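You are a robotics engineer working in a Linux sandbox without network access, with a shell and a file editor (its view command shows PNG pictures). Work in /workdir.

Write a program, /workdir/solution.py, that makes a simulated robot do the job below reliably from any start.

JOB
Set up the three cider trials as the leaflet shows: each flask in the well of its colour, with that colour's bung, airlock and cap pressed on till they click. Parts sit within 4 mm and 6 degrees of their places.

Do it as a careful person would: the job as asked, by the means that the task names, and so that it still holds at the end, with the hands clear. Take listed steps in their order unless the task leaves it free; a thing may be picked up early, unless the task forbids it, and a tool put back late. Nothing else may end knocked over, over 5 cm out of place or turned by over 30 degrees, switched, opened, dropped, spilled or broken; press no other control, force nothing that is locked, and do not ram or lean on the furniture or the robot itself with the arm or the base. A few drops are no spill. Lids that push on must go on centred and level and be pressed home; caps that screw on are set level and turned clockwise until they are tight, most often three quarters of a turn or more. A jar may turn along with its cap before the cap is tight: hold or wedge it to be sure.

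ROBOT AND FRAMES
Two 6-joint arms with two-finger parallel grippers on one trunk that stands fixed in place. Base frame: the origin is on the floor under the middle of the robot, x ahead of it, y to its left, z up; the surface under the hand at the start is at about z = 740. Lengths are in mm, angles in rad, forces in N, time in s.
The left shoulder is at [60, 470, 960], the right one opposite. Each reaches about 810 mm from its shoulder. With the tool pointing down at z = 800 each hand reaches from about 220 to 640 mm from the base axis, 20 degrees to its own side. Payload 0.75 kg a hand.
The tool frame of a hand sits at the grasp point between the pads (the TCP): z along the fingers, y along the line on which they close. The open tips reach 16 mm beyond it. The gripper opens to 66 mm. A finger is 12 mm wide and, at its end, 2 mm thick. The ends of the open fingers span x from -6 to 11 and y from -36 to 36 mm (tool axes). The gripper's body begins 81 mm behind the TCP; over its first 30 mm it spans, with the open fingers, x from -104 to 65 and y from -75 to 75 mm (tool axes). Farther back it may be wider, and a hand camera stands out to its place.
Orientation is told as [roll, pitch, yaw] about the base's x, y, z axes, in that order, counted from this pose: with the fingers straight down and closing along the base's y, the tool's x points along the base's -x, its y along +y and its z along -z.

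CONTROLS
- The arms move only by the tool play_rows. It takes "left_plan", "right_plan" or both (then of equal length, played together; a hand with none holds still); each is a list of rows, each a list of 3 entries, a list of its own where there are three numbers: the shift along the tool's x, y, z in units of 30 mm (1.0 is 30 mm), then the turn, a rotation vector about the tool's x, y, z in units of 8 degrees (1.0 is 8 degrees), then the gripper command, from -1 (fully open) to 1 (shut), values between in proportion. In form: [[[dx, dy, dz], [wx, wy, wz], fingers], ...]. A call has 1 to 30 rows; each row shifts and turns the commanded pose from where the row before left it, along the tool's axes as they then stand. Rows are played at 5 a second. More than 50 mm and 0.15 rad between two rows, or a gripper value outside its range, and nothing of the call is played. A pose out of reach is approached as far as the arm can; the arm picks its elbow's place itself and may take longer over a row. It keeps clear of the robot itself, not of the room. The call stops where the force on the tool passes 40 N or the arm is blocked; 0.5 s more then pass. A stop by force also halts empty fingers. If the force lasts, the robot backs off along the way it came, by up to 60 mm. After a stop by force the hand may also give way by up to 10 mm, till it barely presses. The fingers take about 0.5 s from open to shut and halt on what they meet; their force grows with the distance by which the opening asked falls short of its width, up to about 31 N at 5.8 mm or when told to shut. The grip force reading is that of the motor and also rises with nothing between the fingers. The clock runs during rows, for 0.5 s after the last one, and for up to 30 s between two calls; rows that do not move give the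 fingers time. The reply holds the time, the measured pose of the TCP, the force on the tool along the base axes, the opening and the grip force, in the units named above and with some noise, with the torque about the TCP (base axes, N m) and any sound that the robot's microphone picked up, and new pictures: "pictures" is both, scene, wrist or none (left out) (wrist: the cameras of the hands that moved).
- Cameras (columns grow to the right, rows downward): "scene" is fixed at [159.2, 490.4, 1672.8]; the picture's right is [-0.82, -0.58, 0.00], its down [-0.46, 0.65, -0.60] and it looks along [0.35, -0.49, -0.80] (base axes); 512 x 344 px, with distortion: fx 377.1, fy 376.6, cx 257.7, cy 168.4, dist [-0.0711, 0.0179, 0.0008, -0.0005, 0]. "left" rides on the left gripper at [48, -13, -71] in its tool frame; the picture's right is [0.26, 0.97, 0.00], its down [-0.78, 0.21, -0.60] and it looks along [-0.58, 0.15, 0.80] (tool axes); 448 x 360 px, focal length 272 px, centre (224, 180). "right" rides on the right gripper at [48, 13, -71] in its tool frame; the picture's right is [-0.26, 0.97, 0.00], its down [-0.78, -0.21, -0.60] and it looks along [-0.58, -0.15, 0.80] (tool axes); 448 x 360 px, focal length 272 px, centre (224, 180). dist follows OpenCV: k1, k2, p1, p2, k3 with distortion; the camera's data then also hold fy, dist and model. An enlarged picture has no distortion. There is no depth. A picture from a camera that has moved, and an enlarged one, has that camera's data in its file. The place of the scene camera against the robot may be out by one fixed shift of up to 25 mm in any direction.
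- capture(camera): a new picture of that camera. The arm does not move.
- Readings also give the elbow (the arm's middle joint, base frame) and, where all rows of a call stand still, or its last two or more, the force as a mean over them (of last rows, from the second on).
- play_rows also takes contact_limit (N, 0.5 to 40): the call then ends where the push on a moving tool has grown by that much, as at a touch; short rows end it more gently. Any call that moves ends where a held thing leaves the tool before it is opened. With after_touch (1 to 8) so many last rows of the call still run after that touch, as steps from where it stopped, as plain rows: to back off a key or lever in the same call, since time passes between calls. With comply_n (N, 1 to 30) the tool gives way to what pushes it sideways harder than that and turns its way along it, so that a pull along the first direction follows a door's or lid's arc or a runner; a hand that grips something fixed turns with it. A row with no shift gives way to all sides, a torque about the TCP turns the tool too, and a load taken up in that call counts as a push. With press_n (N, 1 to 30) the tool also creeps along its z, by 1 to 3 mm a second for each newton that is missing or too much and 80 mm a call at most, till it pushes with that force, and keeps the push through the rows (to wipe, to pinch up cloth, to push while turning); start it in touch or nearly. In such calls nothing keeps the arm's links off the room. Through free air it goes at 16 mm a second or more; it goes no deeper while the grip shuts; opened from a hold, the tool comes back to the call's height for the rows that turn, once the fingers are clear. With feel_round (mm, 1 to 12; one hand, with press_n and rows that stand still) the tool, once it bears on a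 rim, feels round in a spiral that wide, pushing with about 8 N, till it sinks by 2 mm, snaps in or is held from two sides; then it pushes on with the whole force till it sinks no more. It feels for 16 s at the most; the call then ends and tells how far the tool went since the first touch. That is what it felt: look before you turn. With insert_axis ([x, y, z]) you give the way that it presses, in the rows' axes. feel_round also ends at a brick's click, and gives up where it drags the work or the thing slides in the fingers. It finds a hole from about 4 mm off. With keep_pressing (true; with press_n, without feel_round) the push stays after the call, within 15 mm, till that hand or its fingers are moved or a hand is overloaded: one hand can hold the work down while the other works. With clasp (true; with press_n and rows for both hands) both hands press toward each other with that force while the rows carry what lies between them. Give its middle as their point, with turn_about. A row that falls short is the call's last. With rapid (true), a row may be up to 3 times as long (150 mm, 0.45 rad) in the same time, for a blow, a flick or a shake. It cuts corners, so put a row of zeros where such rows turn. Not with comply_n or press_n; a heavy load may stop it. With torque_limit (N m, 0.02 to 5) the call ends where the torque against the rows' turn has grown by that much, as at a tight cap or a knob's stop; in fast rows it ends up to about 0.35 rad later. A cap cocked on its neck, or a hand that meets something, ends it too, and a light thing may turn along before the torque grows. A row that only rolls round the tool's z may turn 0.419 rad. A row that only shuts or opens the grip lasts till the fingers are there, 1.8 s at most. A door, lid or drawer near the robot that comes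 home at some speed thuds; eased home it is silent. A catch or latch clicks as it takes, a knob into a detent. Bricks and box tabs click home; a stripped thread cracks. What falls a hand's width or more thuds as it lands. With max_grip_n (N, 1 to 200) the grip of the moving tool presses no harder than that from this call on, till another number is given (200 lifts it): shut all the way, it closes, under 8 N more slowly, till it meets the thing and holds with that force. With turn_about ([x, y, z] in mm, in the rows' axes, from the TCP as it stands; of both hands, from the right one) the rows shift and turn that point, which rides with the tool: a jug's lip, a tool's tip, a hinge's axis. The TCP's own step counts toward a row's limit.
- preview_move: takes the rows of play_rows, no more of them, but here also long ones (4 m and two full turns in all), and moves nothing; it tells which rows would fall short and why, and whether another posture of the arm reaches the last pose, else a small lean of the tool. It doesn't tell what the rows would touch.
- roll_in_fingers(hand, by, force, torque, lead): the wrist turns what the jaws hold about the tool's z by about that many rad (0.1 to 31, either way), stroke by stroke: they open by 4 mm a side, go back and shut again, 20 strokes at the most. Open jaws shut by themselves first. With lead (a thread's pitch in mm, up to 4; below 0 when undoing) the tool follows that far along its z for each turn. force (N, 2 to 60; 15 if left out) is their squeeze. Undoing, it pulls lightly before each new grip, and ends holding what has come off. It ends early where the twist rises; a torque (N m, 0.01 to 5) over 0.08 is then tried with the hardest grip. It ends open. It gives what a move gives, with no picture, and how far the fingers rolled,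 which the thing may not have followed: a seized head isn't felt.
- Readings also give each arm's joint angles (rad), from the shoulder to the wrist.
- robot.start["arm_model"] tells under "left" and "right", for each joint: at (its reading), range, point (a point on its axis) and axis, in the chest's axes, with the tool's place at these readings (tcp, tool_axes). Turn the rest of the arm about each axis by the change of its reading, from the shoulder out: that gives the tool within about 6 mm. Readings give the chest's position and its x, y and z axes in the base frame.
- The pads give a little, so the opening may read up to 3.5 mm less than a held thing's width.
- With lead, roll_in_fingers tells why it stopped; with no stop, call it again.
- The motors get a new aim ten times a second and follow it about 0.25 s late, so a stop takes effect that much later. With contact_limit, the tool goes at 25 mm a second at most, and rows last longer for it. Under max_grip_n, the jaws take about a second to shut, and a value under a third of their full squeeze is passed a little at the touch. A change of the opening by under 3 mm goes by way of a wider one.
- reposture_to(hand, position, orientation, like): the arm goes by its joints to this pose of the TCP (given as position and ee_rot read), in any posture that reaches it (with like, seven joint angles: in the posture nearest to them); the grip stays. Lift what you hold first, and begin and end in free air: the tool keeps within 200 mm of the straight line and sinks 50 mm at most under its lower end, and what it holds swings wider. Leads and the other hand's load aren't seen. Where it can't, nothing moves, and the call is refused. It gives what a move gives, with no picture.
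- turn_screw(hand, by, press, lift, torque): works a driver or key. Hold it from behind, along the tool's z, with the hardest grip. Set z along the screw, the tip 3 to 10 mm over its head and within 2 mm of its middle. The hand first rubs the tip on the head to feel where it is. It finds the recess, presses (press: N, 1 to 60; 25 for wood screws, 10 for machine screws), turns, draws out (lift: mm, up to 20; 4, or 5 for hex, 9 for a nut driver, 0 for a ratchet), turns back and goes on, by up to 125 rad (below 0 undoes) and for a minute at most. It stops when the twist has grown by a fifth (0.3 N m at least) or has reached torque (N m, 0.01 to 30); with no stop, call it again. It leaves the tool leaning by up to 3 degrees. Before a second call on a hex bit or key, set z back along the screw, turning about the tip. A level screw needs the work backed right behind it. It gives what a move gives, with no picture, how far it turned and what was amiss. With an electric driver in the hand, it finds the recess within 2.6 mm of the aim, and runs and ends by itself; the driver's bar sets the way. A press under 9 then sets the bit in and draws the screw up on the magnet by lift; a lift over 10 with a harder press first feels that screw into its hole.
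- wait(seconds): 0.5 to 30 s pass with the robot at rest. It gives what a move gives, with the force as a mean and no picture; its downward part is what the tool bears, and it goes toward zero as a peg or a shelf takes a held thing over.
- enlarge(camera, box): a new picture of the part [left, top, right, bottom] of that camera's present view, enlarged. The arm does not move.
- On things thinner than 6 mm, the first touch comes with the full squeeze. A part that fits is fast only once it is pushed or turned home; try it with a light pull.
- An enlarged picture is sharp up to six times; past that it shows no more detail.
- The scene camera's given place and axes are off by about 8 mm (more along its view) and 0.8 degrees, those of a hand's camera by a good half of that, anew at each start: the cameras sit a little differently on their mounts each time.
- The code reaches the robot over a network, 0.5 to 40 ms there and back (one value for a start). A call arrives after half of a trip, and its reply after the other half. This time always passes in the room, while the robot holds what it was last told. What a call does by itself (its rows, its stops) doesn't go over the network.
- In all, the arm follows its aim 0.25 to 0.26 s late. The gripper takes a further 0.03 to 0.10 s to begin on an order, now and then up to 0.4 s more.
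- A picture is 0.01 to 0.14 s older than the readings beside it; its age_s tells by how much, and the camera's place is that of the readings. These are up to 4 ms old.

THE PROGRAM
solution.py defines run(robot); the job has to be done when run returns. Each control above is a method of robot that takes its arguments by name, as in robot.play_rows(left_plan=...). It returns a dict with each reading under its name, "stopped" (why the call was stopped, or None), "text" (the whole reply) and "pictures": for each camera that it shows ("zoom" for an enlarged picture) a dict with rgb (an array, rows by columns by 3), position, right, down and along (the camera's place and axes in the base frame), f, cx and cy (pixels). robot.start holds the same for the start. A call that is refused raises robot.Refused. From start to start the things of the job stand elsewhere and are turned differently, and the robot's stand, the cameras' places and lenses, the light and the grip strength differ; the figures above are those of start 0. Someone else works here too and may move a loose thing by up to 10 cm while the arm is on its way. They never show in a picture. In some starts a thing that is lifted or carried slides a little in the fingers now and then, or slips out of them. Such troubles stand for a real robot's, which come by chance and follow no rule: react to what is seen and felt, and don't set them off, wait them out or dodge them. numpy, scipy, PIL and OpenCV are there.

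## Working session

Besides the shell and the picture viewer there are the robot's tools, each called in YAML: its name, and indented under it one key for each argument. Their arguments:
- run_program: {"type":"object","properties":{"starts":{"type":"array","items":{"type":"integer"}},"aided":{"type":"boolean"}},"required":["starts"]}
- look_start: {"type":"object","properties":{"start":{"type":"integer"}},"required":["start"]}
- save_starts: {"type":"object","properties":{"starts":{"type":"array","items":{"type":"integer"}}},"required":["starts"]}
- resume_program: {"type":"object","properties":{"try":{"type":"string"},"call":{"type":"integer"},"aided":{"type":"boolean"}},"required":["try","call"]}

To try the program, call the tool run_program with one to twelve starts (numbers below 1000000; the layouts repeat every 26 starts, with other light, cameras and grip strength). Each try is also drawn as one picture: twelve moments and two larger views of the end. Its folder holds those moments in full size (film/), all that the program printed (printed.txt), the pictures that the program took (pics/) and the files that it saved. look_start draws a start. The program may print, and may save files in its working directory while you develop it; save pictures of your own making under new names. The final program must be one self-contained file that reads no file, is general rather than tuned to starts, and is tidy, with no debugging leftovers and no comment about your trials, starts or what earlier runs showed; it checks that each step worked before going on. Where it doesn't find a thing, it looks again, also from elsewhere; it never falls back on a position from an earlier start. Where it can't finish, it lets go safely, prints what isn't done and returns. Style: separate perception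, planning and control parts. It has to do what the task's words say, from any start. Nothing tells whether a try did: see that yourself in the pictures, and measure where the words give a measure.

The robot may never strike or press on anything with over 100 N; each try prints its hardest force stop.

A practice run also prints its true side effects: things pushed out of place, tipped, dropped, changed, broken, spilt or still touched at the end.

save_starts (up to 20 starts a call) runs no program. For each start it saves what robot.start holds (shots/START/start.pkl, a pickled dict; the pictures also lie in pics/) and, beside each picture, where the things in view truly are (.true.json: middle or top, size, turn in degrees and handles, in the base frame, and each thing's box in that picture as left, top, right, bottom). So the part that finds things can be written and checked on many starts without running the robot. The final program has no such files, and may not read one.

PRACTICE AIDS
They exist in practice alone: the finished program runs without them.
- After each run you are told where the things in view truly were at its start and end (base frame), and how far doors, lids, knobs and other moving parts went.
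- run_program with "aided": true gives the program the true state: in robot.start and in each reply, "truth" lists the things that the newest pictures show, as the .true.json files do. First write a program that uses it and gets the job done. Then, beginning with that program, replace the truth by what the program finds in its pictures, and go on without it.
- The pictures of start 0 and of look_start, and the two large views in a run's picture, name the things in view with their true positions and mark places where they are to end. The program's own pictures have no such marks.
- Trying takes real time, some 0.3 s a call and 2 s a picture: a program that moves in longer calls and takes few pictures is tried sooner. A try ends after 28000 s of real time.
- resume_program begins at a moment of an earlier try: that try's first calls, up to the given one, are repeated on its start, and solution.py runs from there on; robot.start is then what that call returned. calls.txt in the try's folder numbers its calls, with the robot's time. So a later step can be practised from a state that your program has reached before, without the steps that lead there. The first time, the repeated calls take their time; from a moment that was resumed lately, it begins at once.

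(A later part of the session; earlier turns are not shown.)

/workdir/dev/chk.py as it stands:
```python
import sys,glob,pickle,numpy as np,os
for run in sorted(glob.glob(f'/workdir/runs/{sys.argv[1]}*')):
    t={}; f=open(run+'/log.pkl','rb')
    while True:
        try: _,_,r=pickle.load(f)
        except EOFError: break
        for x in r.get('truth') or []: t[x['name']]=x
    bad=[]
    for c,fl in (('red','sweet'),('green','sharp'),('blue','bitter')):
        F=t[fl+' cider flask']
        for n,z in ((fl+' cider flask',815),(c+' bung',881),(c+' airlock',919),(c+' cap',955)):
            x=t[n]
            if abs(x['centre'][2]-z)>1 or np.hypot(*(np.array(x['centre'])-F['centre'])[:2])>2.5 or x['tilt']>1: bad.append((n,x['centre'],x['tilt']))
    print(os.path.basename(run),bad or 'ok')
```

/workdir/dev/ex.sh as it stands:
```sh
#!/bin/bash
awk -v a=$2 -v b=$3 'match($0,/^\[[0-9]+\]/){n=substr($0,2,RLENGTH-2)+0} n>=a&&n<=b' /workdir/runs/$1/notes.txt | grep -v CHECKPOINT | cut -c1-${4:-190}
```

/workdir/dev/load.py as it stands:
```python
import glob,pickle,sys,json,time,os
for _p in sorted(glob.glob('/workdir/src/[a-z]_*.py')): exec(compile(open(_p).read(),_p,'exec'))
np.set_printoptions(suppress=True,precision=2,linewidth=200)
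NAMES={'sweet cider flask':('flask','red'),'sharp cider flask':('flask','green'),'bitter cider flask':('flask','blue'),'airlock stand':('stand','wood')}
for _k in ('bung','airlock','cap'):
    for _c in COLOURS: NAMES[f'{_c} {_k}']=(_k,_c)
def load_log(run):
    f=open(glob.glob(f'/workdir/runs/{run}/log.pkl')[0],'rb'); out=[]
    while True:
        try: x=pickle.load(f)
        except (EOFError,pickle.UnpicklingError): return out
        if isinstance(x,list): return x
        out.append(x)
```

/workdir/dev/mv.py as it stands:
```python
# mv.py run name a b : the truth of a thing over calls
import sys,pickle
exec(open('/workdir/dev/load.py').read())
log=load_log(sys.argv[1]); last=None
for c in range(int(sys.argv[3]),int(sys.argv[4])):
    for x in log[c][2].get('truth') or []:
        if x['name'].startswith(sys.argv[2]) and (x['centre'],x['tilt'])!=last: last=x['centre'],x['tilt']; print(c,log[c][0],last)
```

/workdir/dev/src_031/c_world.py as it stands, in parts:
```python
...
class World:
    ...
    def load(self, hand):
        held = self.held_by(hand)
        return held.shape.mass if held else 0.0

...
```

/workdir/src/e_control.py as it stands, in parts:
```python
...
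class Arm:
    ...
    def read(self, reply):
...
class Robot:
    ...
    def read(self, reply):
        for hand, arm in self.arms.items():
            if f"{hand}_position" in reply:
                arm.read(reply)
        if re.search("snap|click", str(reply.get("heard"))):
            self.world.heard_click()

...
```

run_program:
  starts: [223,210,211,212,213,214,215,216,217,230,231,232]
  aided: true

```text
start 223: the program ran to its end; ended at 748 s after 523 calls; force stops 0; side effects: none; picture: runs/031_start223/film.png
truly, at the start (base frame, mm): sweet cider flask middle [435.0, -247.0, 805.0], turned 29.0 degrees; sharp cider flask middle [273.0, 0.0, 805.0], turned -104.0 degrees; bitter cider flask middle [604.0, -125.0, 805.0], turned 17.0 degrees; red bung middle [663.0, 326.0, 754.0], turned -99.0 degrees; red airlock middle [501.0, 225.0, 756.0], turned -7.0 degrees; red cap middle [423.0, 376.0, 748.0], turned 134.0 degrees; green bung middle [412.0, 445.0, 754.0], turned -164.0 degrees; green airlock middle [684.0, 402.0, 756.0], turned 123.0 degrees; green cap middle [256.0, 228.0, 748.0], turned -137.0 degrees; blue bung middle [456.0, 311.0, 754.0], turned -177.0 degrees; blue airlock middle [542.0, 327.0, 760.0], turned -122.0 degrees; blue cap middle [350.0, 164.0, 748.0], turned 29.0 degrees; airlock stand middle [595.0, 285.0, 750.0], turned -90.0 degrees
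truly, at the end (base frame, mm): sweet cider flask middle [495.0, 109.0, 815.0], turned 57.0 degrees; sharp cider flask middle [495.0, 1.0, 815.0], turned -123.0 degrees; bitter cider flask middle [494.0, -109.0, 815.0], turned 21.0 degrees; red bung middle [495.0, 109.0, 881.0], turned -131.0 degrees; red airlock middle [495.0, 109.0, 919.0], turned 38.0 degrees; red cap middle [495.0, 109.0, 955.0], turned 106.0 degrees; green bung middle [495.0, 1.0, 881.0], turned 101.0 degrees; green airlock middle [495.0, 1.0, 919.0], turned 68.0 degrees; green cap middle [495.0, 1.0, 955.0], turned 21.0 degrees; blue bung middle [494.0, -109.0, 881.0], turned 22.0 degrees; blue airlock middle [494.0, -109.0, 919.0], turned 26.0 degrees; blue cap middle [494.0, -109.0, 955.0], turned 6.0 degrees
The three trials are set up.
889s 524 calls; relay ra | relay ga | 124:the red flask slipped out of the fingers | relay rf

start 210: the program ran to its end; ended at 743 s after 490 calls; force stops 0; side effects: none; picture: runs/031_start210/film.png
truly, at the start (base frame, mm): sweet cider flask middle [611.0, -418.0, 805.0], turned -111.0 degrees; sharp cider flask middle [453.0, -496.0, 805.0], turned 85.0 degrees; bitter cider flask middle [590.0, -212.0, 805.0], turned 69.0 degrees; red bung middle [494.0, 375.0, 754.0], turned -76.0 degrees; red airlock middle [616.0, 34.0, 756.0], turned -3.0 degrees; red cap middle [536.0, 319.0, 748.0], turned 177.0 degrees; green bung middle [396.0, 301.0, 754.0], turned -103.0 degrees; green airlock middle [502.0, 131.0, 756.0], turned -119.0 degrees; green cap middle [282.0, -15.0, 748.0], turned 177.0 degrees; blue bung middle [381.0, -15.0, 754.0], turned -138.0 degrees; blue airlock middle [614.0, -100.0, 756.0], turned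 27.0 degrees; blue cap middle [378.0, -168.0, 748.0], turned -91.0 degrees; airlock stand middle [595.0, 185.0, 750.0], turned -90.0 degrees
truly, at the end (base frame, mm): sweet cider flask middle [493.0, 11.0, 815.0], turned -68.0 degrees; sharp cider flask middle [495.0, -100.0, 815.0], turned 134.0 degrees; bitter cider flask middle [494.0, -210.0, 815.0], turned 75.0 degrees; red bung middle [493.0, 11.0, 881.0], turned -148.0 degrees; red airlock middle [493.0, 11.0, 919.0], turned 18.0 degrees; red cap middle [493.0, 11.0, 955.0], turned 116.0 degrees; green bung middle [495.0, -100.0, 881.0], turned 31.0 degrees; green airlock middle [495.0, -100.0, 919.0], turned 52.0 degrees; green cap middle [495.0, -100.0, 955.0], turned 142.0 degrees; blue bung middle [494.0, -210.0, 881.0], turned -142.0 degrees; blue airlock middle [494.0, -210.0, 919.0], turned 91.0 degrees; blue cap middle [494.0, -210.0, 955.0], turned -104.0 degrees
The three trials are set up.
857s 491 calls; relay ra | relay ba

start 211: the program ran to its end; ended at 818 s after 534 calls; force stops 0; side effects: none; picture: runs/031_start211/film.png
truly, at the start (base frame, mm): sweet cider flask middle [430.0, -223.0, 805.0], turned -102.0 degrees; sharp cider flask middle [570.0, -335.0, 805.0], turned -142.0 degrees; bitter cider flask middle [549.0, -156.0, 805.0], turned 27.0 degrees; red bung middle [314.0, 177.0, 754.0], turned 159.0 degrees; red airlock middle [315.0, 383.0, 756.0], turned 101.0 degrees; red cap middle [431.0, 572.0, 748.0], turned -124.0 degrees; green bung middle [752.0, 340.0, 754.0], turned -101.0 degrees; green airlock middle [617.0, 90.0, 756.0], turned 67.0 degrees; green cap middle [295.0, 281.0, 748.0], turned -60.0 degrees; blue bung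 middle [380.0, 463.0, 754.0], turned -92.0 degrees; blue airlock middle [501.0, 376.0, 756.0], turned 165.0 degrees; blue cap middle [340.0, 104.0, 748.0], turned 166.0 degrees; airlock stand middle [595.0, 385.0, 750.0], turned -90.0 degrees; cider trial leaflet middle [779.0, 90.0, 873.0], turned -89.0 degrees
truly, at the end (base frame, mm): sweet cider flask middle [494.0, 210.0, 815.0], turned -50.0 degrees; sharp cider flask middle [494.0, 100.0, 815.0], turned -78.0 degrees; bitter cider flask middle [494.0, -10.0, 815.0], turned 37.0 degrees; red bung middle [494.0, 210.0, 881.0], turned 179.0 degrees; red airlock middle [494.0, 210.0, 919.0], turned 60.0 degrees; red cap middle [494.0, 210.0, 955.0], turned -170.0 degrees; green bung middle [494.0, 100.0, 881.0], turned 124.0 degrees; green airlock middle [494.0, 100.0, 919.0], turned 158.0 degrees; green cap middle [494.0, 100.0, 955.0], turned -126.0 degrees; blue bung middle [494.0, -10.0, 881.0], turned 22.0 degrees; blue airlock middle [494.0, -10.0, 919.0], turned 41.0 degrees; blue cap middle [494.0, -10.0, 955.0], turned 151.0 degrees; airlock stand middle [595.0, 385.0, 750.0], turned -90.0 degrees
The three trials are set up.
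956s 535 calls; relay ga | relay gb | relay gf | relay rf

start 212: the program ran to its end; ended at 755 s after 501 calls; force stops 0; side effects: none; picture: runs/031_start212/film.png
truly, at the start (base frame, mm): sweet cider flask middle [349.0, -163.0, 805.0], turned -90.0 degrees; sharp cider flask middle [613.0, -277.0, 805.0], turned 81.0 degrees; bitter cider flask middle [400.0, -296.0, 805.0], turned 174.0 degrees; red bung middle [655.0, 227.0, 754.0], turned 122.0 degrees; red airlock middle [418.0, 286.0, 756.0], turned 101.0 degrees; red cap middle [455.0, 357.0, 748.0], turned -143.0 degrees; green bung middle [292.0, 31.0, 754.0], turned -62.0 degrees; green airlock middle [636.0, 424.0, 756.0], turned -10.0 degrees; green cap middle [534.0, 441.0, 748.0], turned -113.0 degrees; blue bung middle [321.0, 97.0, 754.0], turned -52.0 degrees; blue airlock middle [603.0, 340.0, 776.0], turned -141.0 degrees; blue cap middle [381.0, 82.0, 748.0], turned -88.0 degrees; airlock stand middle [586.0, 281.0, 750.0], turned -90.0 degrees
truly, at the end (base frame, mm): sweet cider flask middle [494.0, 110.0, 815.0], turned -55.0 degrees; sharp cider flask middle [495.0, 1.0, 815.0], turned 116.0 degrees; bitter cider flask middle [495.0, -109.0, 815.0], turned -175.0 degrees; red bung middle [494.0, 110.0, 881.0], turned 106.0 degrees; red airlock middle [494.0, 110.0, 919.0], turned 37.0 degrees; red cap middle [494.0, 110.0, 955.0], turned -174.0 degrees; green bung middle [495.0, 1.0, 881.0], turned -50.0 degrees; green airlock middle [495.0, 1.0, 919.0], turned 55.0 degrees; green cap middle [495.0, 1.0, 955.0], turned 7.0 degrees; blue bung middle [495.0, -109.0, 881.0], turned -75.0 degrees; blue airlock middle [495.0, -109.0, 919.0],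 turned 57.0 degrees; blue cap middle [495.0, -109.0, 955.0], turned -109.0 degrees
The three trials are set up.
857s 502 calls; relay ga | relay rf

start 213: the program ran to its end; ended at 857 s after 571 calls; force stops 0; side effects: none; picture: runs/031_start213/film.png
truly, at the start (base frame, mm): sweet cider flask middle [463.0, -381.0, 805.0], turned 67.0 degrees; sharp cider flask middle [629.0, -411.0, 805.0], turned -160.0 degrees; bitter cider flask middle [590.0, -198.0, 805.0], turned -146.0 degrees; red bung middle [514.0, 130.0, 754.0], turned -106.0 degrees; red airlock middle [608.0, 42.0, 756.0], turned -65.0 degrees; red cap middle [241.0, -60.0, 748.0], turned 26.0 degrees; green bung middle [635.0, 314.0, 754.0], turned -108.0 degrees; green airlock middle [446.0, 107.0, 756.0], turned 21.0 degrees; green cap middle [612.0, -88.0, 748.0], turned 23.0 degrees; blue bung middle [382.0, 226.0, 754.0], turned -79.0 degrees; blue airlock middle [465.0, 210.0, 756.0], turned -175.0 degrees; blue cap middle [672.0, 179.0, 748.0], turned -177.0 degrees; airlock stand middle [595.0, 185.0, 750.0], turned -90.0 degrees
truly, at the end (base frame, mm): sharp cider flask middle [494.0, -100.0, 815.0], turned -125.0 degrees; bitter cider flask middle [494.0, -209.0, 815.0], turned -139.0 degrees; red cap middle [494.0, 9.0, 955.0], turned 127.0 degrees; green bung middle [494.0, -100.0, 881.0], turned -123.0 degrees; green airlock middle [494.0, -100.0, 919.0], turned 42.0 degrees; green cap middle [494.0, -100.0, 955.0], turned 118.0 degrees; blue bung middle [494.0, -209.0, 881.0], turned -129.0 degrees; blue airlock middle [494.0, -209.0, 919.0], turned 110.0 degrees; blue cap middle [494.0, -209.0, 955.0], turned 147.0 degrees
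The three trials are set up.
1004s 572 calls; relay bb | relay ba | relay bc | relay ga | relay gc | relay ra

start 214: the program ran to its end; ended at 878 s after 586 calls; force stops 1, the hardest at 52 N; side effects: none; picture: runs/031_start214/film.png
truly, at the start (base frame, mm): sweet cider flask middle [485.0, -373.0, 805.0], turned 107.0 degrees; sharp cider flask middle [649.0, -330.0, 805.0], turned 22.0 degrees; bitter cider flask middle [403.0, -116.0, 805.0], turned 129.0 degrees; red bung middle [426.0, -10.0, 754.0], turned 8.0 degrees; red airlock middle [552.0, 201.0, 756.0], turned 39.0 degrees; red cap middle [536.0, 258.0, 748.0], turned -11.0 degrees; green bung middle [456.0, 216.0, 754.0], turned 2.0 degrees; green airlock middle [668.0, -44.0, 756.0], turned -61.0 degrees; green cap middle [474.0, 369.0, 748.0], turned -97.0 degrees; blue bung middle [334.0, 15.0, 754.0], turned -76.0 degrees; blue airlock middle [368.0, 252.0, 756.0], turned -67.0 degrees; blue cap middle [660.0, 422.0, 748.0], turned 43.0 degrees
truly, at the end (base frame, mm): sweet cider flask middle [544.0, 61.0, 815.0], turned -179.0 degrees; sharp cider flask middle [545.0, -49.0, 815.0], turned 50.0 degrees; bitter cider flask middle [545.0, -159.0, 815.0], turned 119.0 degrees; red bung middle [544.0, 61.0, 881.0], turned 28.0 degrees; red airlock middle [544.0, 61.0, 919.0], turned -88.0 degrees; red cap middle [544.0, 61.0, 955.0], turned 2.0 degrees; green bung middle [545.0, -49.0, 881.0], turned 117.0 degrees; green airlock middle [545.0, -49.0, 919.0], turned -65.0 degrees; green cap middle [545.0, -49.0, 955.0], turned 68.0 degrees; blue bung middle [545.0, -159.0, 881.0], turned -104.0 degrees; blue airlock middle [545.0, -159.0, 919.0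], turned 111.0 degrees; blue cap middle [545.0, -159.0, 955.0], turned -44.0 degrees
The three trials are set up.
1028s 587 calls; relay bc | relay ba | relay ga | relay rf | 191:the right hand was stopped: stopped in row 4 | 249:the left hand cannot reach that far | relay gb | 376:the green airlock slipped out of the fingers

start 215: the program ran to its end; ended at 1197 s after 685 calls; force stops 0; side effects: none; picture: runs/031_start215/film.png
truly, at the start (base frame, mm): sweet cider flask middle [375.0, -391.0, 805.0], turned 94.0 degrees; sharp cider flask middle [574.0, -529.0, 805.0], turned -79.0 degrees; bitter cider flask middle [580.0, -366.0, 805.0], turned -140.0 degrees; red bung middle [463.0, 144.0, 754.0], turned -26.0 degrees; red airlock middle [625.0, -13.0, 756.0], turned 121.0 degrees; red cap middle [480.0, 371.0, 748.0], turned 175.0 degrees; green bung middle [282.0, 91.0, 754.0], turned -9.0 degrees; green airlock middle [575.0, 81.0, 756.0], turned -90.0 degrees; green cap middle [690.0, 167.0, 748.0], turned 94.0 degrees; blue bung middle [527.0, 308.0, 754.0], turned -154.0 degrees; blue airlock middle [728.0, 307.0, 756.0], turned 25.0 degrees; blue cap middle [391.0, -132.0, 748.0], turned -130.0 degrees; airlock stand middle [595.0, 185.0, 750.0], turned -90.0 degrees
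truly, at the end (base frame, mm): sweet cider flask middle [495.0, 10.0, 815.0], turned -23.0 degrees; sharp cider flask middle [494.0, -100.0, 815.0], turned -33.0 degrees; bitter cider flask middle [494.0, -210.0, 815.0], turned -125.0 degrees; red bung middle [495.0, 10.0, 881.0], turned -29.0 degrees; red airlock middle [495.0, 10.0, 919.0], turned -60.0 degrees; green bung middle [494.0, -100.0, 881.0], turned -37.0 degrees; green airlock middle [494.0, -100.0, 919.0], turned 16.0 degrees; green cap middle [494.0, -100.0, 955.0], turned 36.0 degrees; blue bung middle [494.0, -210.0, 881.0], turned 129.0 degrees; blue airlock middle [494.0, -210.0, 919.0], turned 86.0 degrees; blue cap middle [494.0, -210.0, 955.0], turned -79.0 degrees
The three trials are set up.
1500s 686 calls; relay bb | relay gc | relay ba | relay ra | 114:the red airlock slipped out of the fingers | 165:the red airlock could not be made out | relay ra | relay ga | 285:the red flask slipped out of the fingers | 543:the blue airlock is not where it was

start 216: the program ran to its end; ended at 799 s after 531 calls; force stops 0; side effects: none; picture: runs/031_start216/film.png
truly, at the start (base frame, mm): sweet cider flask middle [408.0, -212.0, 805.0], turned 17.0 degrees; sharp cider flask middle [379.0, -49.0, 805.0], turned -144.0 degrees; bitter cider flask middle [659.0, 42.0, 805.0], turned -177.0 degrees; red bung middle [391.0, 399.0, 754.0], turned 87.0 degrees; red airlock middle [534.0, 497.0, 756.0], turned -31.0 degrees; red cap middle [597.0, 616.0, 748.0], turned 119.0 degrees; green bung middle [617.0, 184.0, 754.0], turned -109.0 degrees; green airlock middle [289.0, 434.0, 756.0], turned -168.0 degrees; green cap middle [420.0, 184.0, 748.0], turned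 112.0 degrees; blue bung middle [713.0, 219.0, 754.0], turned -86.0 degrees; blue airlock middle [743.0, 498.0, 756.0], turned 56.0 degrees; blue cap middle [511.0, 398.0, 748.0], turned -91.0 degrees
truly, at the end (base frame, mm): sweet cider flask middle [544.0, 259.0, 815.0], turned 94.0 degrees; sharp cider flask middle [545.0, 149.0, 815.0], turned -121.0 degrees; bitter cider flask middle [546.0, 40.0, 815.0], turned 176.0 degrees; red bung middle [544.0, 259.0, 881.0], turned 77.0 degrees; red airlock middle [544.0, 259.0, 919.0], turned 71.0 degrees; red cap middle [544.0, 259.0, 955.0], turned 76.0 degrees; green bung middle [545.0, 149.0, 881.0], turned -140.0 degrees; green airlock middle [545.0, 149.0, 919.0], turned 52.0 degrees; green cap middle [545.0, 149.0, 955.0], turned 119.0 degrees; blue bung middle [546.0, 40.0, 881.0], turned -93.0 degrees; blue airlock middle [546.0, 40.0, 919.0], turned 121.0 degrees; blue cap middle [546.0, 40.0, 955.0], turned 42.0 degrees; airlock stand middle [645.0, 435.0, 750.0], turned -90.0 degrees
The three trials are set up.
1018s 532 calls; relay ba | relay gb | relay rf | 179:the blue flask is not where it was

start 217: the program ran to its end; ended at 980 s after 617 calls; force stops 0; side effects: none; picture: runs/031_start217/film.png
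truly, at the start (base frame, mm): sweet cider flask middle [480.0, -355.0, 805.0], turned 90.0 degrees; sharp cider flask middle [674.0, -284.0, 805.0], turned -146.0 degrees; bitter cider flask middle [304.0, -97.0, 805.0], turned 132.0 degrees; red bung middle [589.0, 141.0, 754.0], turned -23.0 degrees; red airlock middle [584.0, 30.0, 756.0], turned -41.0 degrees; red cap middle [507.0, 325.0, 748.0], turned 140.0 degrees; green bung middle [393.0, 434.0, 754.0], turned 56.0 degrees; green airlock middle [392.0, 101.0, 756.0], turned 47.0 degrees; green cap middle [350.0, 23.0, 748.0], turned -70.0 degrees; blue bung middle [347.0, 281.0, 754.0], turned 53.0 degrees; blue airlock middle [640.0, 25.0, 756.0], turned -14.0 degrees; blue cap middle [569.0, 69.0, 748.0], turned 89.0 degrees; airlock stand middle [595.0, 285.0, 750.0], turned -90.0 degrees
truly, at the end (base frame, mm): sweet cider flask middle [495.0, 109.0, 815.0], turned 7.0 degrees; sharp cider flask middle [495.0, -1.0, 815.0], turned -128.0 degrees; bitter cider flask middle [495.0, -110.0, 815.0], turned 122.0 degrees; red bung middle [495.0, 109.0, 881.0], turned 14.0 degrees; red airlock middle [495.0, 109.0, 919.0], turned 150.0 degrees; red cap middle [495.0, 109.0, 955.0], turned 123.0 degrees; green bung middle [495.0, -1.0, 881.0], turned -149.0 degrees; green airlock middle [495.0, -1.0, 919.0], turned 153.0 degrees; green cap middle [495.0, -1.0, 955.0], turned -105.0 degrees; blue bung middle [495.0, -110.0, 881.0], turned -161.0 degrees; blue airlock middle [495.0, -110.0, 919.0], turned 54.0 degrees; blue cap middle [495.0, -110.0, 955.0], turned -88.0 degrees
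The three trials are set up.
1214s 618 calls; relay ga | relay ra | relay bc | 112:the fingers shut to 0 mm and not on the blue | relay ba | 167:noclick green flask | relay rf | 220:the left hand was stopped: stopped in row 12 | relay rf

start 230: the program ran to its end; ended at 806 s after 527 calls; force stops 0; side effects: none; picture: runs/031_start230/film.png
truly, at the start (base frame, mm): sweet cider flask middle [392.0, -398.0, 805.0], turned 105.0 degrees; sharp cider flask middle [670.0, -395.0, 805.0], turned 91.0 degrees; bitter cider flask middle [598.0, -248.0, 805.0], turned -46.0 degrees; red bung middle [430.0, 186.0, 754.0], turned -179.0 degrees; red airlock middle [415.0, -24.0, 756.0], turned 169.0 degrees; red cap middle [477.0, 328.0, 748.0], turned -46.0 degrees; green bung middle [459.0, 123.0, 754.0], turned 3.0 degrees; green airlock middle [714.0, 178.0, 756.0], turned 98.0 degrees; green cap middle [446.0, 243.0, 748.0], turned 173.0 degrees; blue bung middle [340.0, 263.0, 754.0], turned 72.0 degrees; blue airlock middle [333.0, 1.0, 756.0], turned 118.0 degrees; blue cap middle [387.0, -179.0, 748.0], turned -128.0 degrees; airlock stand middle [595.0, 185.0, 750.0], turned -90.0 degrees
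truly, at the end (base frame, mm): sweet cider flask middle [495.0, 9.0, 815.0], turned -24.0 degrees; sharp cider flask middle [496.0, -101.0, 815.0], turned 125.0 degrees; bitter cider flask middle [495.0, -209.0, 815.0], turned -43.0 degrees; green bung middle [496.0, -101.0, 881.0], turned 95.0 degrees; green airlock middle [496.0, -101.0, 919.0], turned 36.0 degrees; green cap middle [496.0, -101.0, 955.0], turned 9.0 degrees; blue bung middle [495.0, -209.0, 881.0], turned 17.0 degrees; blue airlock middle [495.0, -209.0, 919.0], turned 113.0 degrees; blue cap middle [495.0, -209.0, 955.0], turned -125.0 degrees
The three trials are set up.
1003s 528 calls; relay ba | relay bb | relay ga | relay ra

start 231: the program ran to its end; ended at 736 s after 490 calls; force stops 0; side effects: none; picture: runs/031_start231/film.png
truly, at the start (base frame, mm): sweet cider flask middle [386.0, -253.0, 805.0], turned 99.0 degrees; sharp cider flask middle [550.0, -355.0, 805.0], turned 150.0 degrees; bitter cider flask middle [393.0, -136.0, 805.0], turned -165.0 degrees; red bung middle [284.0, 59.0, 754.0], turned -112.0 degrees; red airlock middle [375.0, 424.0, 756.0], turned -27.0 degrees; red cap middle [455.0, 248.0, 748.0], turned -136.0 degrees; green bung middle [524.0, 299.0, 754.0], turned -44.0 degrees; green airlock middle [635.0, -44.0, 756.0], turned -13.0 degrees; green cap middle [477.0, 431.0, 748.0], turned -154.0 degrees; blue bung middle [712.0, 273.0, 754.0], turned -171.0 degrees; blue airlock middle [223.0, 149.0, 756.0], turned 28.0 degrees; blue cap middle [370.0, -31.0, 748.0], turned -145.0 degrees; airlock stand middle [595.0, 285.0, 750.0], turned -90.0 degrees
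truly, at the end (base frame, mm): sweet cider flask middle [494.0, 109.0, 815.0], turned 155.0 degrees; sharp cider flask middle [495.0, 1.0, 815.0], turned -175.0 degrees; bitter cider flask middle [494.0, -109.0, 815.0], turned -171.0 degrees; red bung middle [494.0, 109.0, 881.0], turned -93.0 degrees; red airlock middle [494.0, 109.0, 919.0], turned 52.0 degrees; red cap middle [494.0, 109.0, 955.0], turned -151.0 degrees; green bung middle [495.0, 1.0, 881.0], turned -70.0 degrees; green airlock middle [495.0, 1.0, 919.0], turned 50.0 degrees; green cap middle [495.0, 1.0, 955.0], turned -1.0 degrees; blue bung middle [494.0, -109.0, 881.0], turned 169.0 degrees; blue airlock middle [494.0, -109.0, 919.0], turned 53.0 degrees; blue cap middle [494.0, -109.0, 955.0], turned -161.0 degrees
The three trials are set up.
790s 491 calls; relay ga | relay rf

start 232: the program ran to its end; ended at 5025 s after 2606 calls; force stops 0; side effects: none; picture: runs/031_start232/film.png
truly, at the start (base frame, mm): sweet cider flask middle [579.0, -410.0, 805.0], turned -87.0 degrees; sharp cider flask middle [606.0, -237.0, 805.0], turned -10.0 degrees; bitter cider flask middle [350.0, -298.0, 805.0], turned 122.0 degrees; red bung middle [355.0, -149.0, 754.0], turned 83.0 degrees; red airlock middle [349.0, 103.0, 756.0], turned -119.0 degrees; red cap middle [290.0, 240.0, 748.0], turned 32.0 degrees; green bung middle [478.0, 225.0, 754.0], turned -27.0 degrees; green airlock middle [682.0, 183.0, 756.0], turned 135.0 degrees; green cap middle [476.0, 349.0, 748.0], turned 37.0 degrees; blue bung middle [499.0, 120.0, 754.0], turned 80.0 degrees; blue airlock middle [569.0, 301.0, 756.0], turned 168.0 degrees; airlock stand middle [595.0, 135.0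, 750.0], turned -90.0 degrees
truly, at the end (base frame, mm): sweet cider flask middle [495.0, -40.0, 815.0], turned -48.0 degrees; sharp cider flask middle [494.0, -151.0, 815.0], turned 2.0 degrees; bitter cider flask middle [666.0, -330.0, 779.0], turned -5.0 degrees; red bung middle [495.0, -40.0, 881.0], turned 147.0 degrees; red airlock middle [495.0, -40.0, 919.0], turned 59.0 degrees; red cap middle [495.0, -40.0, 955.0], turned -131.0 degrees; green bung middle [494.0, -151.0, 881.0], turned 62.0 degrees; green airlock middle [494.0, -151.0, 919.0], turned 161.0 degrees; green cap middle [494.0, -151.0, 955.0], turned -23.0 degrees; blue bung middle [273.0, -30.0, 754.0], turned 47.0 degrees; blue airlock middle [491.0, 99.0, 756.0], turned -60.0 degrees; blue cap middle [344.0, 14.0, 748.0], turned 129.0 degrees
A step was given up: the blue flask is nowhere to be seen.
A step was given up: the blue flask is nowhere to be seen.
Not in place: blue flask, blue bung, blue airlock, blue cap.
4371s 2607 calls; relay bb | relay gc | relay ba | relay ga | 196:the blue flask slipped out of the fingers | 268:the blue flask is nowhere to be seen | 335:the blue flask is nowhere to be seen | 402:the blue flask is nowhere to be seen | 474:the blue flask is nowhere to be seen | 543:the blue flask is nowhere to be seen | 617:the blue flask is nowhere to be seen | relay ga | 1624:the green cap is not where it was | relay gc | 2176:the blue flask is nowhere to be seen | 2247:the blue flask is nowhere to be seen | 2315:the blue flask is nowhere to be seen | 2386:the blue flask is nowhere to be seen | 2456:the blue flask is nowhere to be seen | 2529:the blue flask is nowhere to be seen | 2604:the blue flask is nowhere to be seen
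```

```bash
cd /workdir; python dev/chk.py 031 | cut -c1-150; python dev/mv.py 031_start232 'bitter' 180 2600; bash dev/ex.sh 031_start232 184 200 200; python - <<'E'
exec(open('/workdir/dev/load.py').read())
log=load_log('031_start232')
for c in range(192,198):
    n,k,r=log[c]; print(c,n,[ (h,len(k[h])) for h in k if 'plan' in h],r.get('right_position'),r.get('right_opening'),r['stopped'],r.get('heard'))
E
```

```text
031_start210 ok
031_start211 ok
031_start212 ok
031_start213 ok
031_start214 ok
031_start215 ok
031_start216 ok
031_start217 ok
031_start223 ok
031_start230 ok
031_start231 ok
031_start232 [('bitter cider flask', [666.0, -330.0, 779.0], 90), ('blue bung', [273.0, -30.0, 754.0], 0), ('blue airlock', [491.0, 99.0, 756.0], 90),
180 play_rows ([350.0, -298.0, 805.0], 0)
195 play_rows ([350.0, -299.0, 848.0], 0)
196 play_rows ([667.0, -330.0, 779.0], 90)
197 play_rows ([666.0, -330.0, 779.0], 90)
[184] open right 66 -> 65.5
=== install blue flask t=354s
[185] travel right n=2 to [ 264. -339.  858.] z [ 0.01  0.   -1.  ] off [-0.55  0.52  0.16] [ 0.03 -0.42 -0.06]
[186] around right gw+ bw+ gf+ rf+ bf+ rb+
[187] close right blue flask=True  blue flask: est-true [-1.02  2.06  0.62] tilt est 0.1 true 0 over seat [-144.27  -38.78   -9.04]
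take blue flask right cost 0.11 widths [36 36] sq True q [ 0.54  0.16  2.08 -0.    0.9  -0.04] open 66 at [ 349. -296.  741.] z [ 0. -0. -1.]
[188] open right 66 -> 65.5
[189] travel right n=2 to [ 353. -296.  898.] z [-0.01 -0.   -1.  ] off [ 0.3  -2.31 -1.82] [-0.04  0.3  -0.61]
[191] slide right off [1.42 2.   1.19] [-0.07 -0.04  0.27] F [0.1 0.2 1.4] push None
[193] settle right miss [-0.46  0.07 -0.38] F [0.1 0.7 1.7] bend 1.89
[194] open right 0 -> 34.6
[195] slide right off [ 0.33 -0.84 -1.97] [-0.32 -0.06  0.12] F [ 0.6  0.4 -8. ] push None
put_home blue flask cost 0.10 open 66 z [-0. -0. -1.]
[196] heard None stopped stopped in row 10 (right hand): the held thing left the tool; the commanded pose is now the measured one
[196] SETBACK in put_home: the blue flask slipped out of the fingers
[197] open right 66 -> 65.8
=== install blue flask t=369s
[198] travel right n=1 to [ 330. -499. 1056.] z [-0. -0. -1.] off [ 0.38  0.74 -4.4 ] [-0.25  0.19  0.16]
[199] travel left n=2 to [ 399. -136.  896.] z [ 0.35 -0.61 -0.71] off [ 0.69  1.71 -0.35] [ 0.07 -0.41 -0.55]
[200] around left bw+ gf+ bf-
192 capture [] None None None None
193 play_rows [('right_plan', 6)] [352.6, -296.6, 860.2] 65.5 None None
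194 play_rows [('right_plan', 1)] [352.7, -296.8, 860.1] 34.6 None None
195 play_rows [('right_plan', 7)] [352.9, -297.9, 903.2] 34.6 None None
196 play_rows [('right_plan', 10)] [498.3, -256.2, 932.5] 0.1 stopped in row 10 (right hand): the held thing left the tool; the commanded pose is now the measured one None
197 play_rows [('right_plan', 1)] [498.3, -256.2, 932.5] 65.8 None None
```

```bash
cd /workdir && bash dev/ex.sh 031_start214 180 196 210; echo; bash dev/ex.sh 031_start214 240 252 210; echo; bash dev/ex.sh 031_start217 208 226 210
```

```text
[180] slide left off [0.01 0.43 2.38] [ 0.26 -0.13 -0.6 ] F [-3.3  4.   4.4] push 7
[181] relax left F [0.2 0.3 0.3]
[182] close right red flask=True | red well=True  red flask: est-true [-6.35 -5.99  2.41] tilt est 0.8 true 0 over seat [-0.98  1.46  2.76]
press red flask True [-0.98  1.46  2.76]
[183] open left 66 -> 65.5
[184] slide left off [-1.77 -0.54 -3.05] [ 0.25  0.82 -0.42] F [ 0.2 -0.6 -1.8] push None
[185] open left 66 -> 65.5
=== install blue flask t=361s
[186] travel right n=1 to [ 332. -158.  884.] z [ 0.06  0.07 -1.  ] off [ 8.09 21.   32.14] [ 4.2  -3.46  1.3 ]
[187] around right rw+ bw+ gf+ rf+ bf- rb+ ra+ rc+ ws+
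[188] close right blue flask=False  
[189] travel left n=1 to [331. 191. 999.] z [ 0.02 -0.22 -0.97] off [-1.92  0.22 -2.5 ] [-0.21 -0.22  0.52]
[190] around left gw+ rw+ bw- gf+ rf+ bf+ gb+ rb+ bb+ ra+ bc+
[191] heard None stopped stopped in row 4 (right hand): the force on the tool passed its limit at 52 N (the readings are from after the stop); the commanded pose is now the measured one
[191] SETBACK in install: the right hand was stopped: stopped in row 4 (right hand): the force on the tool passed its limit at 52 N (the readings are from after the stop); the commanded pose is now the measured
[192] slide right off [-1.56  3.03 -3.63] [-0.43  0.68 -0.07] F [ 0.6  0.2 -2.5] push None
=== install blue flask t=381s
[193] travel right n=1 to [ 300. -241.  854.] z [ 0.01  0.01 -1.  ] off [1.1  4.32 1.88] [ 0.46 -0.32  0.41]
[194] around right rw+ bw- rf+ bf+ rb+ ra+
[195] close right blue flask=True  blue flask: est-true [-6.18 -3.7  -0.  ] tilt est 0.1 true 0 over seat [-171.06  -55.83   -9.59]
take blue flask right cost 0.12 widths [36 36] sq True q [ 0.68  0.23  2.    0.    0.74 -0.  ] open 66 at [ 367. -221.  740.] z [ 0.14  0.11 -0.98]
[196] open right 66 -> 65.7

[240] close left green bung=True  green bung: est-true [-5.06 -5.85 -1.54] tilt est 1.5 true 2 over seat [ 1.24  0.25 41.24] true rel [  0.   1. 109.] est rel [  0.94   0.54 107.24]
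[241] slide left off [ 0.97  0.52 -0.53] [-0.   -0.3   0.21] F [-5.   5.8 -1.3] push None
[242] travel right n=1 to [ 412. -159.  883.] z [ 0.36  0.35 -0.86] off [0.29 1.6  1.69] [ 0.01 -0.31  0.08]
[243] around right gw+ bw+ gf+ rf+ bf+ gb+ rb+
[244] close right green bung=True | green flask=True  green bung: est-true [-4.29 -3.61 -0.58] tilt est 0.5 true 0 over seat [ 1.82  1.83 29.08] true rel [ 0.  0. 96.] est rel [ 1.69  1.77 95.08]
[245] travel right n=2 to [ 555. -182.  971.] z [ 0.    0.87 -0.49] off [0.01 0.36 3.34] [ 0.61  0.15 -0.38]
[246] around right gw+ bw+ gf+ gb+ rb+ bb+ ba+ bc+ ws+
[247] close right green bung=True | green flask=True  green bung: est-true [-5.23 -5.63 -0.79] tilt est 0.4 true 0 over seat [-0.48 -0.25 28.92] true rel [-1.  0. 96.] est rel [-0.6  -0.33 94.92]
[248] slide left off [-1.96  0.62  0.27] [ 0.17  0.45 -0.13] F [-6.   6.  -1.2] push None
[249] close right green bung=True | green flask=False  green bung: est-true [-5.57 -4.78 -0.95] tilt est 0.3 true 1 over seat [-1.97  0.69 22.76] true rel [-2.  0. 90.] est rel [-1.95  0.52 88.76]
[249] SETBACK in put_home: the left hand cannot reach that far
=== install green bung t=456s
set_down green bung at [ 420. -120.  740.]
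[250] travel left n=2 to [ 420. -122.  819.] z [ 0.31 -0.54 -0.78] off [ 0.67 -2.25  1.76] [-0.55 -0.16  0.24]
[251] close left green bung=True  green bung: est-true [-6.32 -4.35 -0.69] tilt est 0.5 true 0 over seat [-118.64  -68.05  -84.98] true rel [-118.  -69.  -18.] est rel [-118.7   -68.04  -18.98]
[252] slide left off [-0.83  1.22 -3.31] [ 0.66  0.01 -0.28] F [-1.   1.   1.4] push None

[208] travel left n=3 to [ 230. -144.  872.] z [ 0.24 -0.43 -0.87] off [-0.04 -1.94 -3.35] [ 0.18  0.16 -0.87]
[209] around left rf+ bf+ ba+
[210] close left red flask=True  red flask: est-true [ 8.14 -1.06  0.33] tilt est 0.1 true 0 over seat [-232.06 -301.88   -9.42]
take red flask left cost 2.46 widths [36 36] sq True q [-1.27  0.94  0.88  0.04  0.62 -0.07] open 50 at [ 271. -192.  740.] z [ 0.22 -0.61 -0.76]
[211] open left 50 -> 49.8
[212] travel left n=2 to [ 276. -190.  903.] z [ 0.22 -0.6  -0.76] off [4.23 3.25 1.99] [-0.12  0.16  1.02]
[214] slide left off [-3.51  0.71 -0.76] [ 0.    0.12 -0.42] F [-0.9  3.2  0.5] push None
[216] settle left miss [-0.53 -0.4  -0.37] F [-0.2  0.4  1.1] bend 0.69
[217] open left 0 -> 34.1
[218] slide left off [ 2.56 -1.63  2.24] [-0.5  -0.25 -0.39] F [ 2.1 -7.3 -6.9] push None
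[219] slide left off [ 0.71  1.2  -0.83] [-0.05 -0.04  0.43] F [ 0.4 -0.4 -8.3] push None
put_home red flask cost 0.94 open 66 z [ 0.5  -0.41 -0.77]
[220] heard None stopped stopped in row 12 (left hand): the arm was blocked; the commanded pose is now the measured one
[220] SETBACK in put_home: the left hand was stopped: stopped in row 12 (left hand): the arm was blocked; the commanded pose is now the measured one
[221] slide left off [-10.54  -6.82  -8.68] [ 0.5   0.27 -0.97] F [-3.6  7.8 -5.7] push None
[222] slide left off [0.88 0.16 1.08] [ 0.07 -0.03 -0.13] F [ 4.5 -7.9 -3.2] push None
=== install red flask t=530s
set_down red flask at [360. 140. 740.]
[224] travel left n=2 to [353. 138. 901.] z [-0.65  0.11 -0.75] off [-4.14 -2.74 -0.12] [-0.11  0.99  0.2 ]
[225] slide left off [0.83 1.04 1.14] [-0.02 -0.02 -0.08] F [-0.5 -0.4 -3.9] push None
[226] slide left off [0.51 3.18 0.56] [ 0.15 -0.32 -0.28] F [-0.5  0.9  8.5] push 6.405
```

```bash
cd /workdir && wc -l src/*.py && ls dev && ls runs | tail -15
```

```text
   376 src/a_geometry.py
   466 src/b_perception.py
   549 src/c_world.py
   619 src/d_planning.py
   251 src/e_control.py
   297 src/f_skills.py
   108 src/g_job.py
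  2666 total
a.png
arg.txt
ba0.py
base.py
build.py
c1.txt
c2.txt
cache.pkl
cache.py
chk.py
cl.py
colstat.py
cover.py
crops.py
drop.py
e1.py
e2.py
e3.py
early.py
ed.py
ex.sh
far1.py
far2.py
far3.py
far4.py
fitfinger.py
fitflask.py
fitshape.py
fitshape2.py
fl.py
fl2.py
fl3.py
fo1.py
fr.py
fr2.py
fric.py
fric2.py
fric3.py
fric4.py
full.py
g.png
grip.py
hl.py
hl2.py
hl3.py
hl_027.pkl
hl_029.pkl
hl_030.pkl
jumps.py
kin0.py
lagan.py
lay.py
layouts.pkl
lf.pkl
lf1.py
lf2.py
lf3.py
load.py
m.png
m0.png
m1.png
m2.png
mklay.py
mklay2.py
mont.py
montage.py
mv.py
nc.py
nud.py
o1.txt
o2.txt
old.py
p1.py
p2.py
p3.py
p4.py
p5.py
p6.py
pb.py
pic.py
poses5.pkl
prof.out
q4.py
q5.py
quant.py
quant2.py
quant3.py
ramp.png
rec.py
replay.py
res.py
rk.py
s1.py
s2.py
s3.py
seat.py
sim0.py
sim1.py
src_022
src_023
src_024
src_027
src_028
src_029
src_030
src_031
src_bak1
src_bak2
src_bak3
srch.py
sst.py
st0.pkl
surv.py
sv_007_start0.png
sv_007_start12.png
sv_007_start13.png
sv_007_start16.png
sv_007_start17.png
sv_007_start2.png
sv_007_start20.png
sv_007_start23.png
sv_007_start3.png
sv_007_start5.png
sv_007_start8.png
sv_007_start9.png
t1.py
t2.py
t3.py
t4.py
t5.py
t6.py
t7.py
t73.py
t8.py
t81.py
t9.py
tau.py
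tau2.py
top.py
tum1.py
vis0.py
w_007_start0.pkl
w_007_start12.pkl
w_007_start13.pkl
w_007_start16.pkl
w_007_start17.pkl
w_007_start2.pkl
w_007_start20.pkl
w_007_start23.pkl
w_007_start3.pkl
w_007_start5.pkl
w_007_start8.pkl
w_007_start9.pkl
why.py
why2.py
030_start227
030_start228
030_start229
031_start210
031_start211
031_start212
031_start213
031_start214
031_start215
031_start216
031_start217
031_start223
031_start230
031_start231
031_start232
```

```bash
cd /workdir && cat src/g_job.py
```

```text
# ======================================================================================
# The job
# ======================================================================================

class Job:
    """The leaflet's steps: all flasks, then all bungs, all airlocks and all caps."""

    TRIES = 7

    def __init__(self, robot):
        self.skills = Skills(robot)
        self.world, self.planner = self.skills.world, self.skills.planner
        self.steps = [self.world.things[kind, colour] for kind in STACK for colour in COLOURS]
        self.brought_forward = set()

    def do(self):
        """Goes through the steps, and then once more through any that had to be left."""
        self.persist(self.skills.survey)
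        for thing in self.steps * 2:
            if thing.place != "stack" and self.world.support(thing).place == "stack":
                if thing.kind == "flask":
                    self.clear_the_way()
                self.persist(self.install, thing)

    def clear_the_way(self):
        """Moves those parts that would be awkward to take once the stacks stand."""
        while part := self.planner.next_to_move([p for p in self.world.known(*PARTS) if p not in self.brought_forward]):
            self.brought_forward.add(part)
            self.persist(self.bring_forward, part)

    def persist(self, action, *things):
        """Repeats an action till it goes through, or gives it up and says why."""
        for tries_left in reversed(range(self.TRIES)):
            try:
                return action(*things)
            except Setback as setback:
                if not tries_left:
                    print(f"A step was given up: {setback}.")
                for hand in HANDS:
                    with contextlib.suppress(Setback):
                        self.back_off(hand)

    def attempt(self, skill, thing, stance):
        """Uses a skill in a stance; if that goes wrong, later plans will rather choose another one."""
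        try:
            skill(thing, stance)
        except Setback:
            self.world.mishaps.append(stance.tool)
            raise

    def back_off(self, hand):
        """Lifts a hand that is close to anything, without pulling out what has clicked home."""
        arm, held = self.skills.arms[hand], self.world.held_by(hand)
        if held and held.clicked:
            arm.relax()
            self.skills.let_go(held, "stack", arm.opening + 2 * FINGER_GAP)
        if not self.planner.is_clear(hand):
            arm.rise(45)
        if not held and arm.opening < FULL_OPENING - 3:
            arm.set_opening(FULL_OPENING)

    def empty_hands(self):
        for thing in filter(None, map(self.world.held_by, HANDS)):
            stance = self.planner.put_away(thing)
            if not stance:
                raise Setback(f"there is no place to leave the {thing}")
            self.attempt(self.skills.set_down, thing, stance)

    def bring_forward(self, part):
        """Moves a part to a spot where it will be easy to take once the stacks stand."""
        if part.place not in HANDS:
            self.empty_hands()
            if transfer := self.skills.approach(part, self.planner.pick_up):
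                self.attempt(self.skills.take, part, transfer.take)
        self.empty_hands()

    def install(self, thing):
        """Takes a thing to its seat, by way of the table if it needs another hand or grip."""
        for _ in range(4):
            self.empty_hands()
            transfer = self.skills.approach(thing, self.planner.next_transfer)
            if thing.place == "stack":
                return
            if not transfer:
                self.world.lost(thing)  # It may have been misjudged; the next try looks for it anew.
                break
            self.attempt(self.skills.take, thing, transfer.take)
            if transfer.bring:
                return self.attempt(self.skills.put_home, thing, transfer.bring)
        raise Setback(f"no hand can bring the {thing} to its place")

    def finish(self):
        """Takes the hands away and tells what is not done."""
        self.persist(self.empty_hands)
        for hand in HANDS:
            with contextlib.suppress(Setback):
                self.skills.park(hand)
        undone = [str(thing) for thing in self.steps if thing.place != "stack"]
        print(f"Not in place: {', '.join(undone)}." if undone else "The three trials are set up.")


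def run(robot):
    job = Job(robot)
    try:
        job.do()
    except Exception as error:  # Whatever went wrong, the hands are still to let go and get clear.
        print(f"The work was broken off: {error!r}.")
    job.finish()
```

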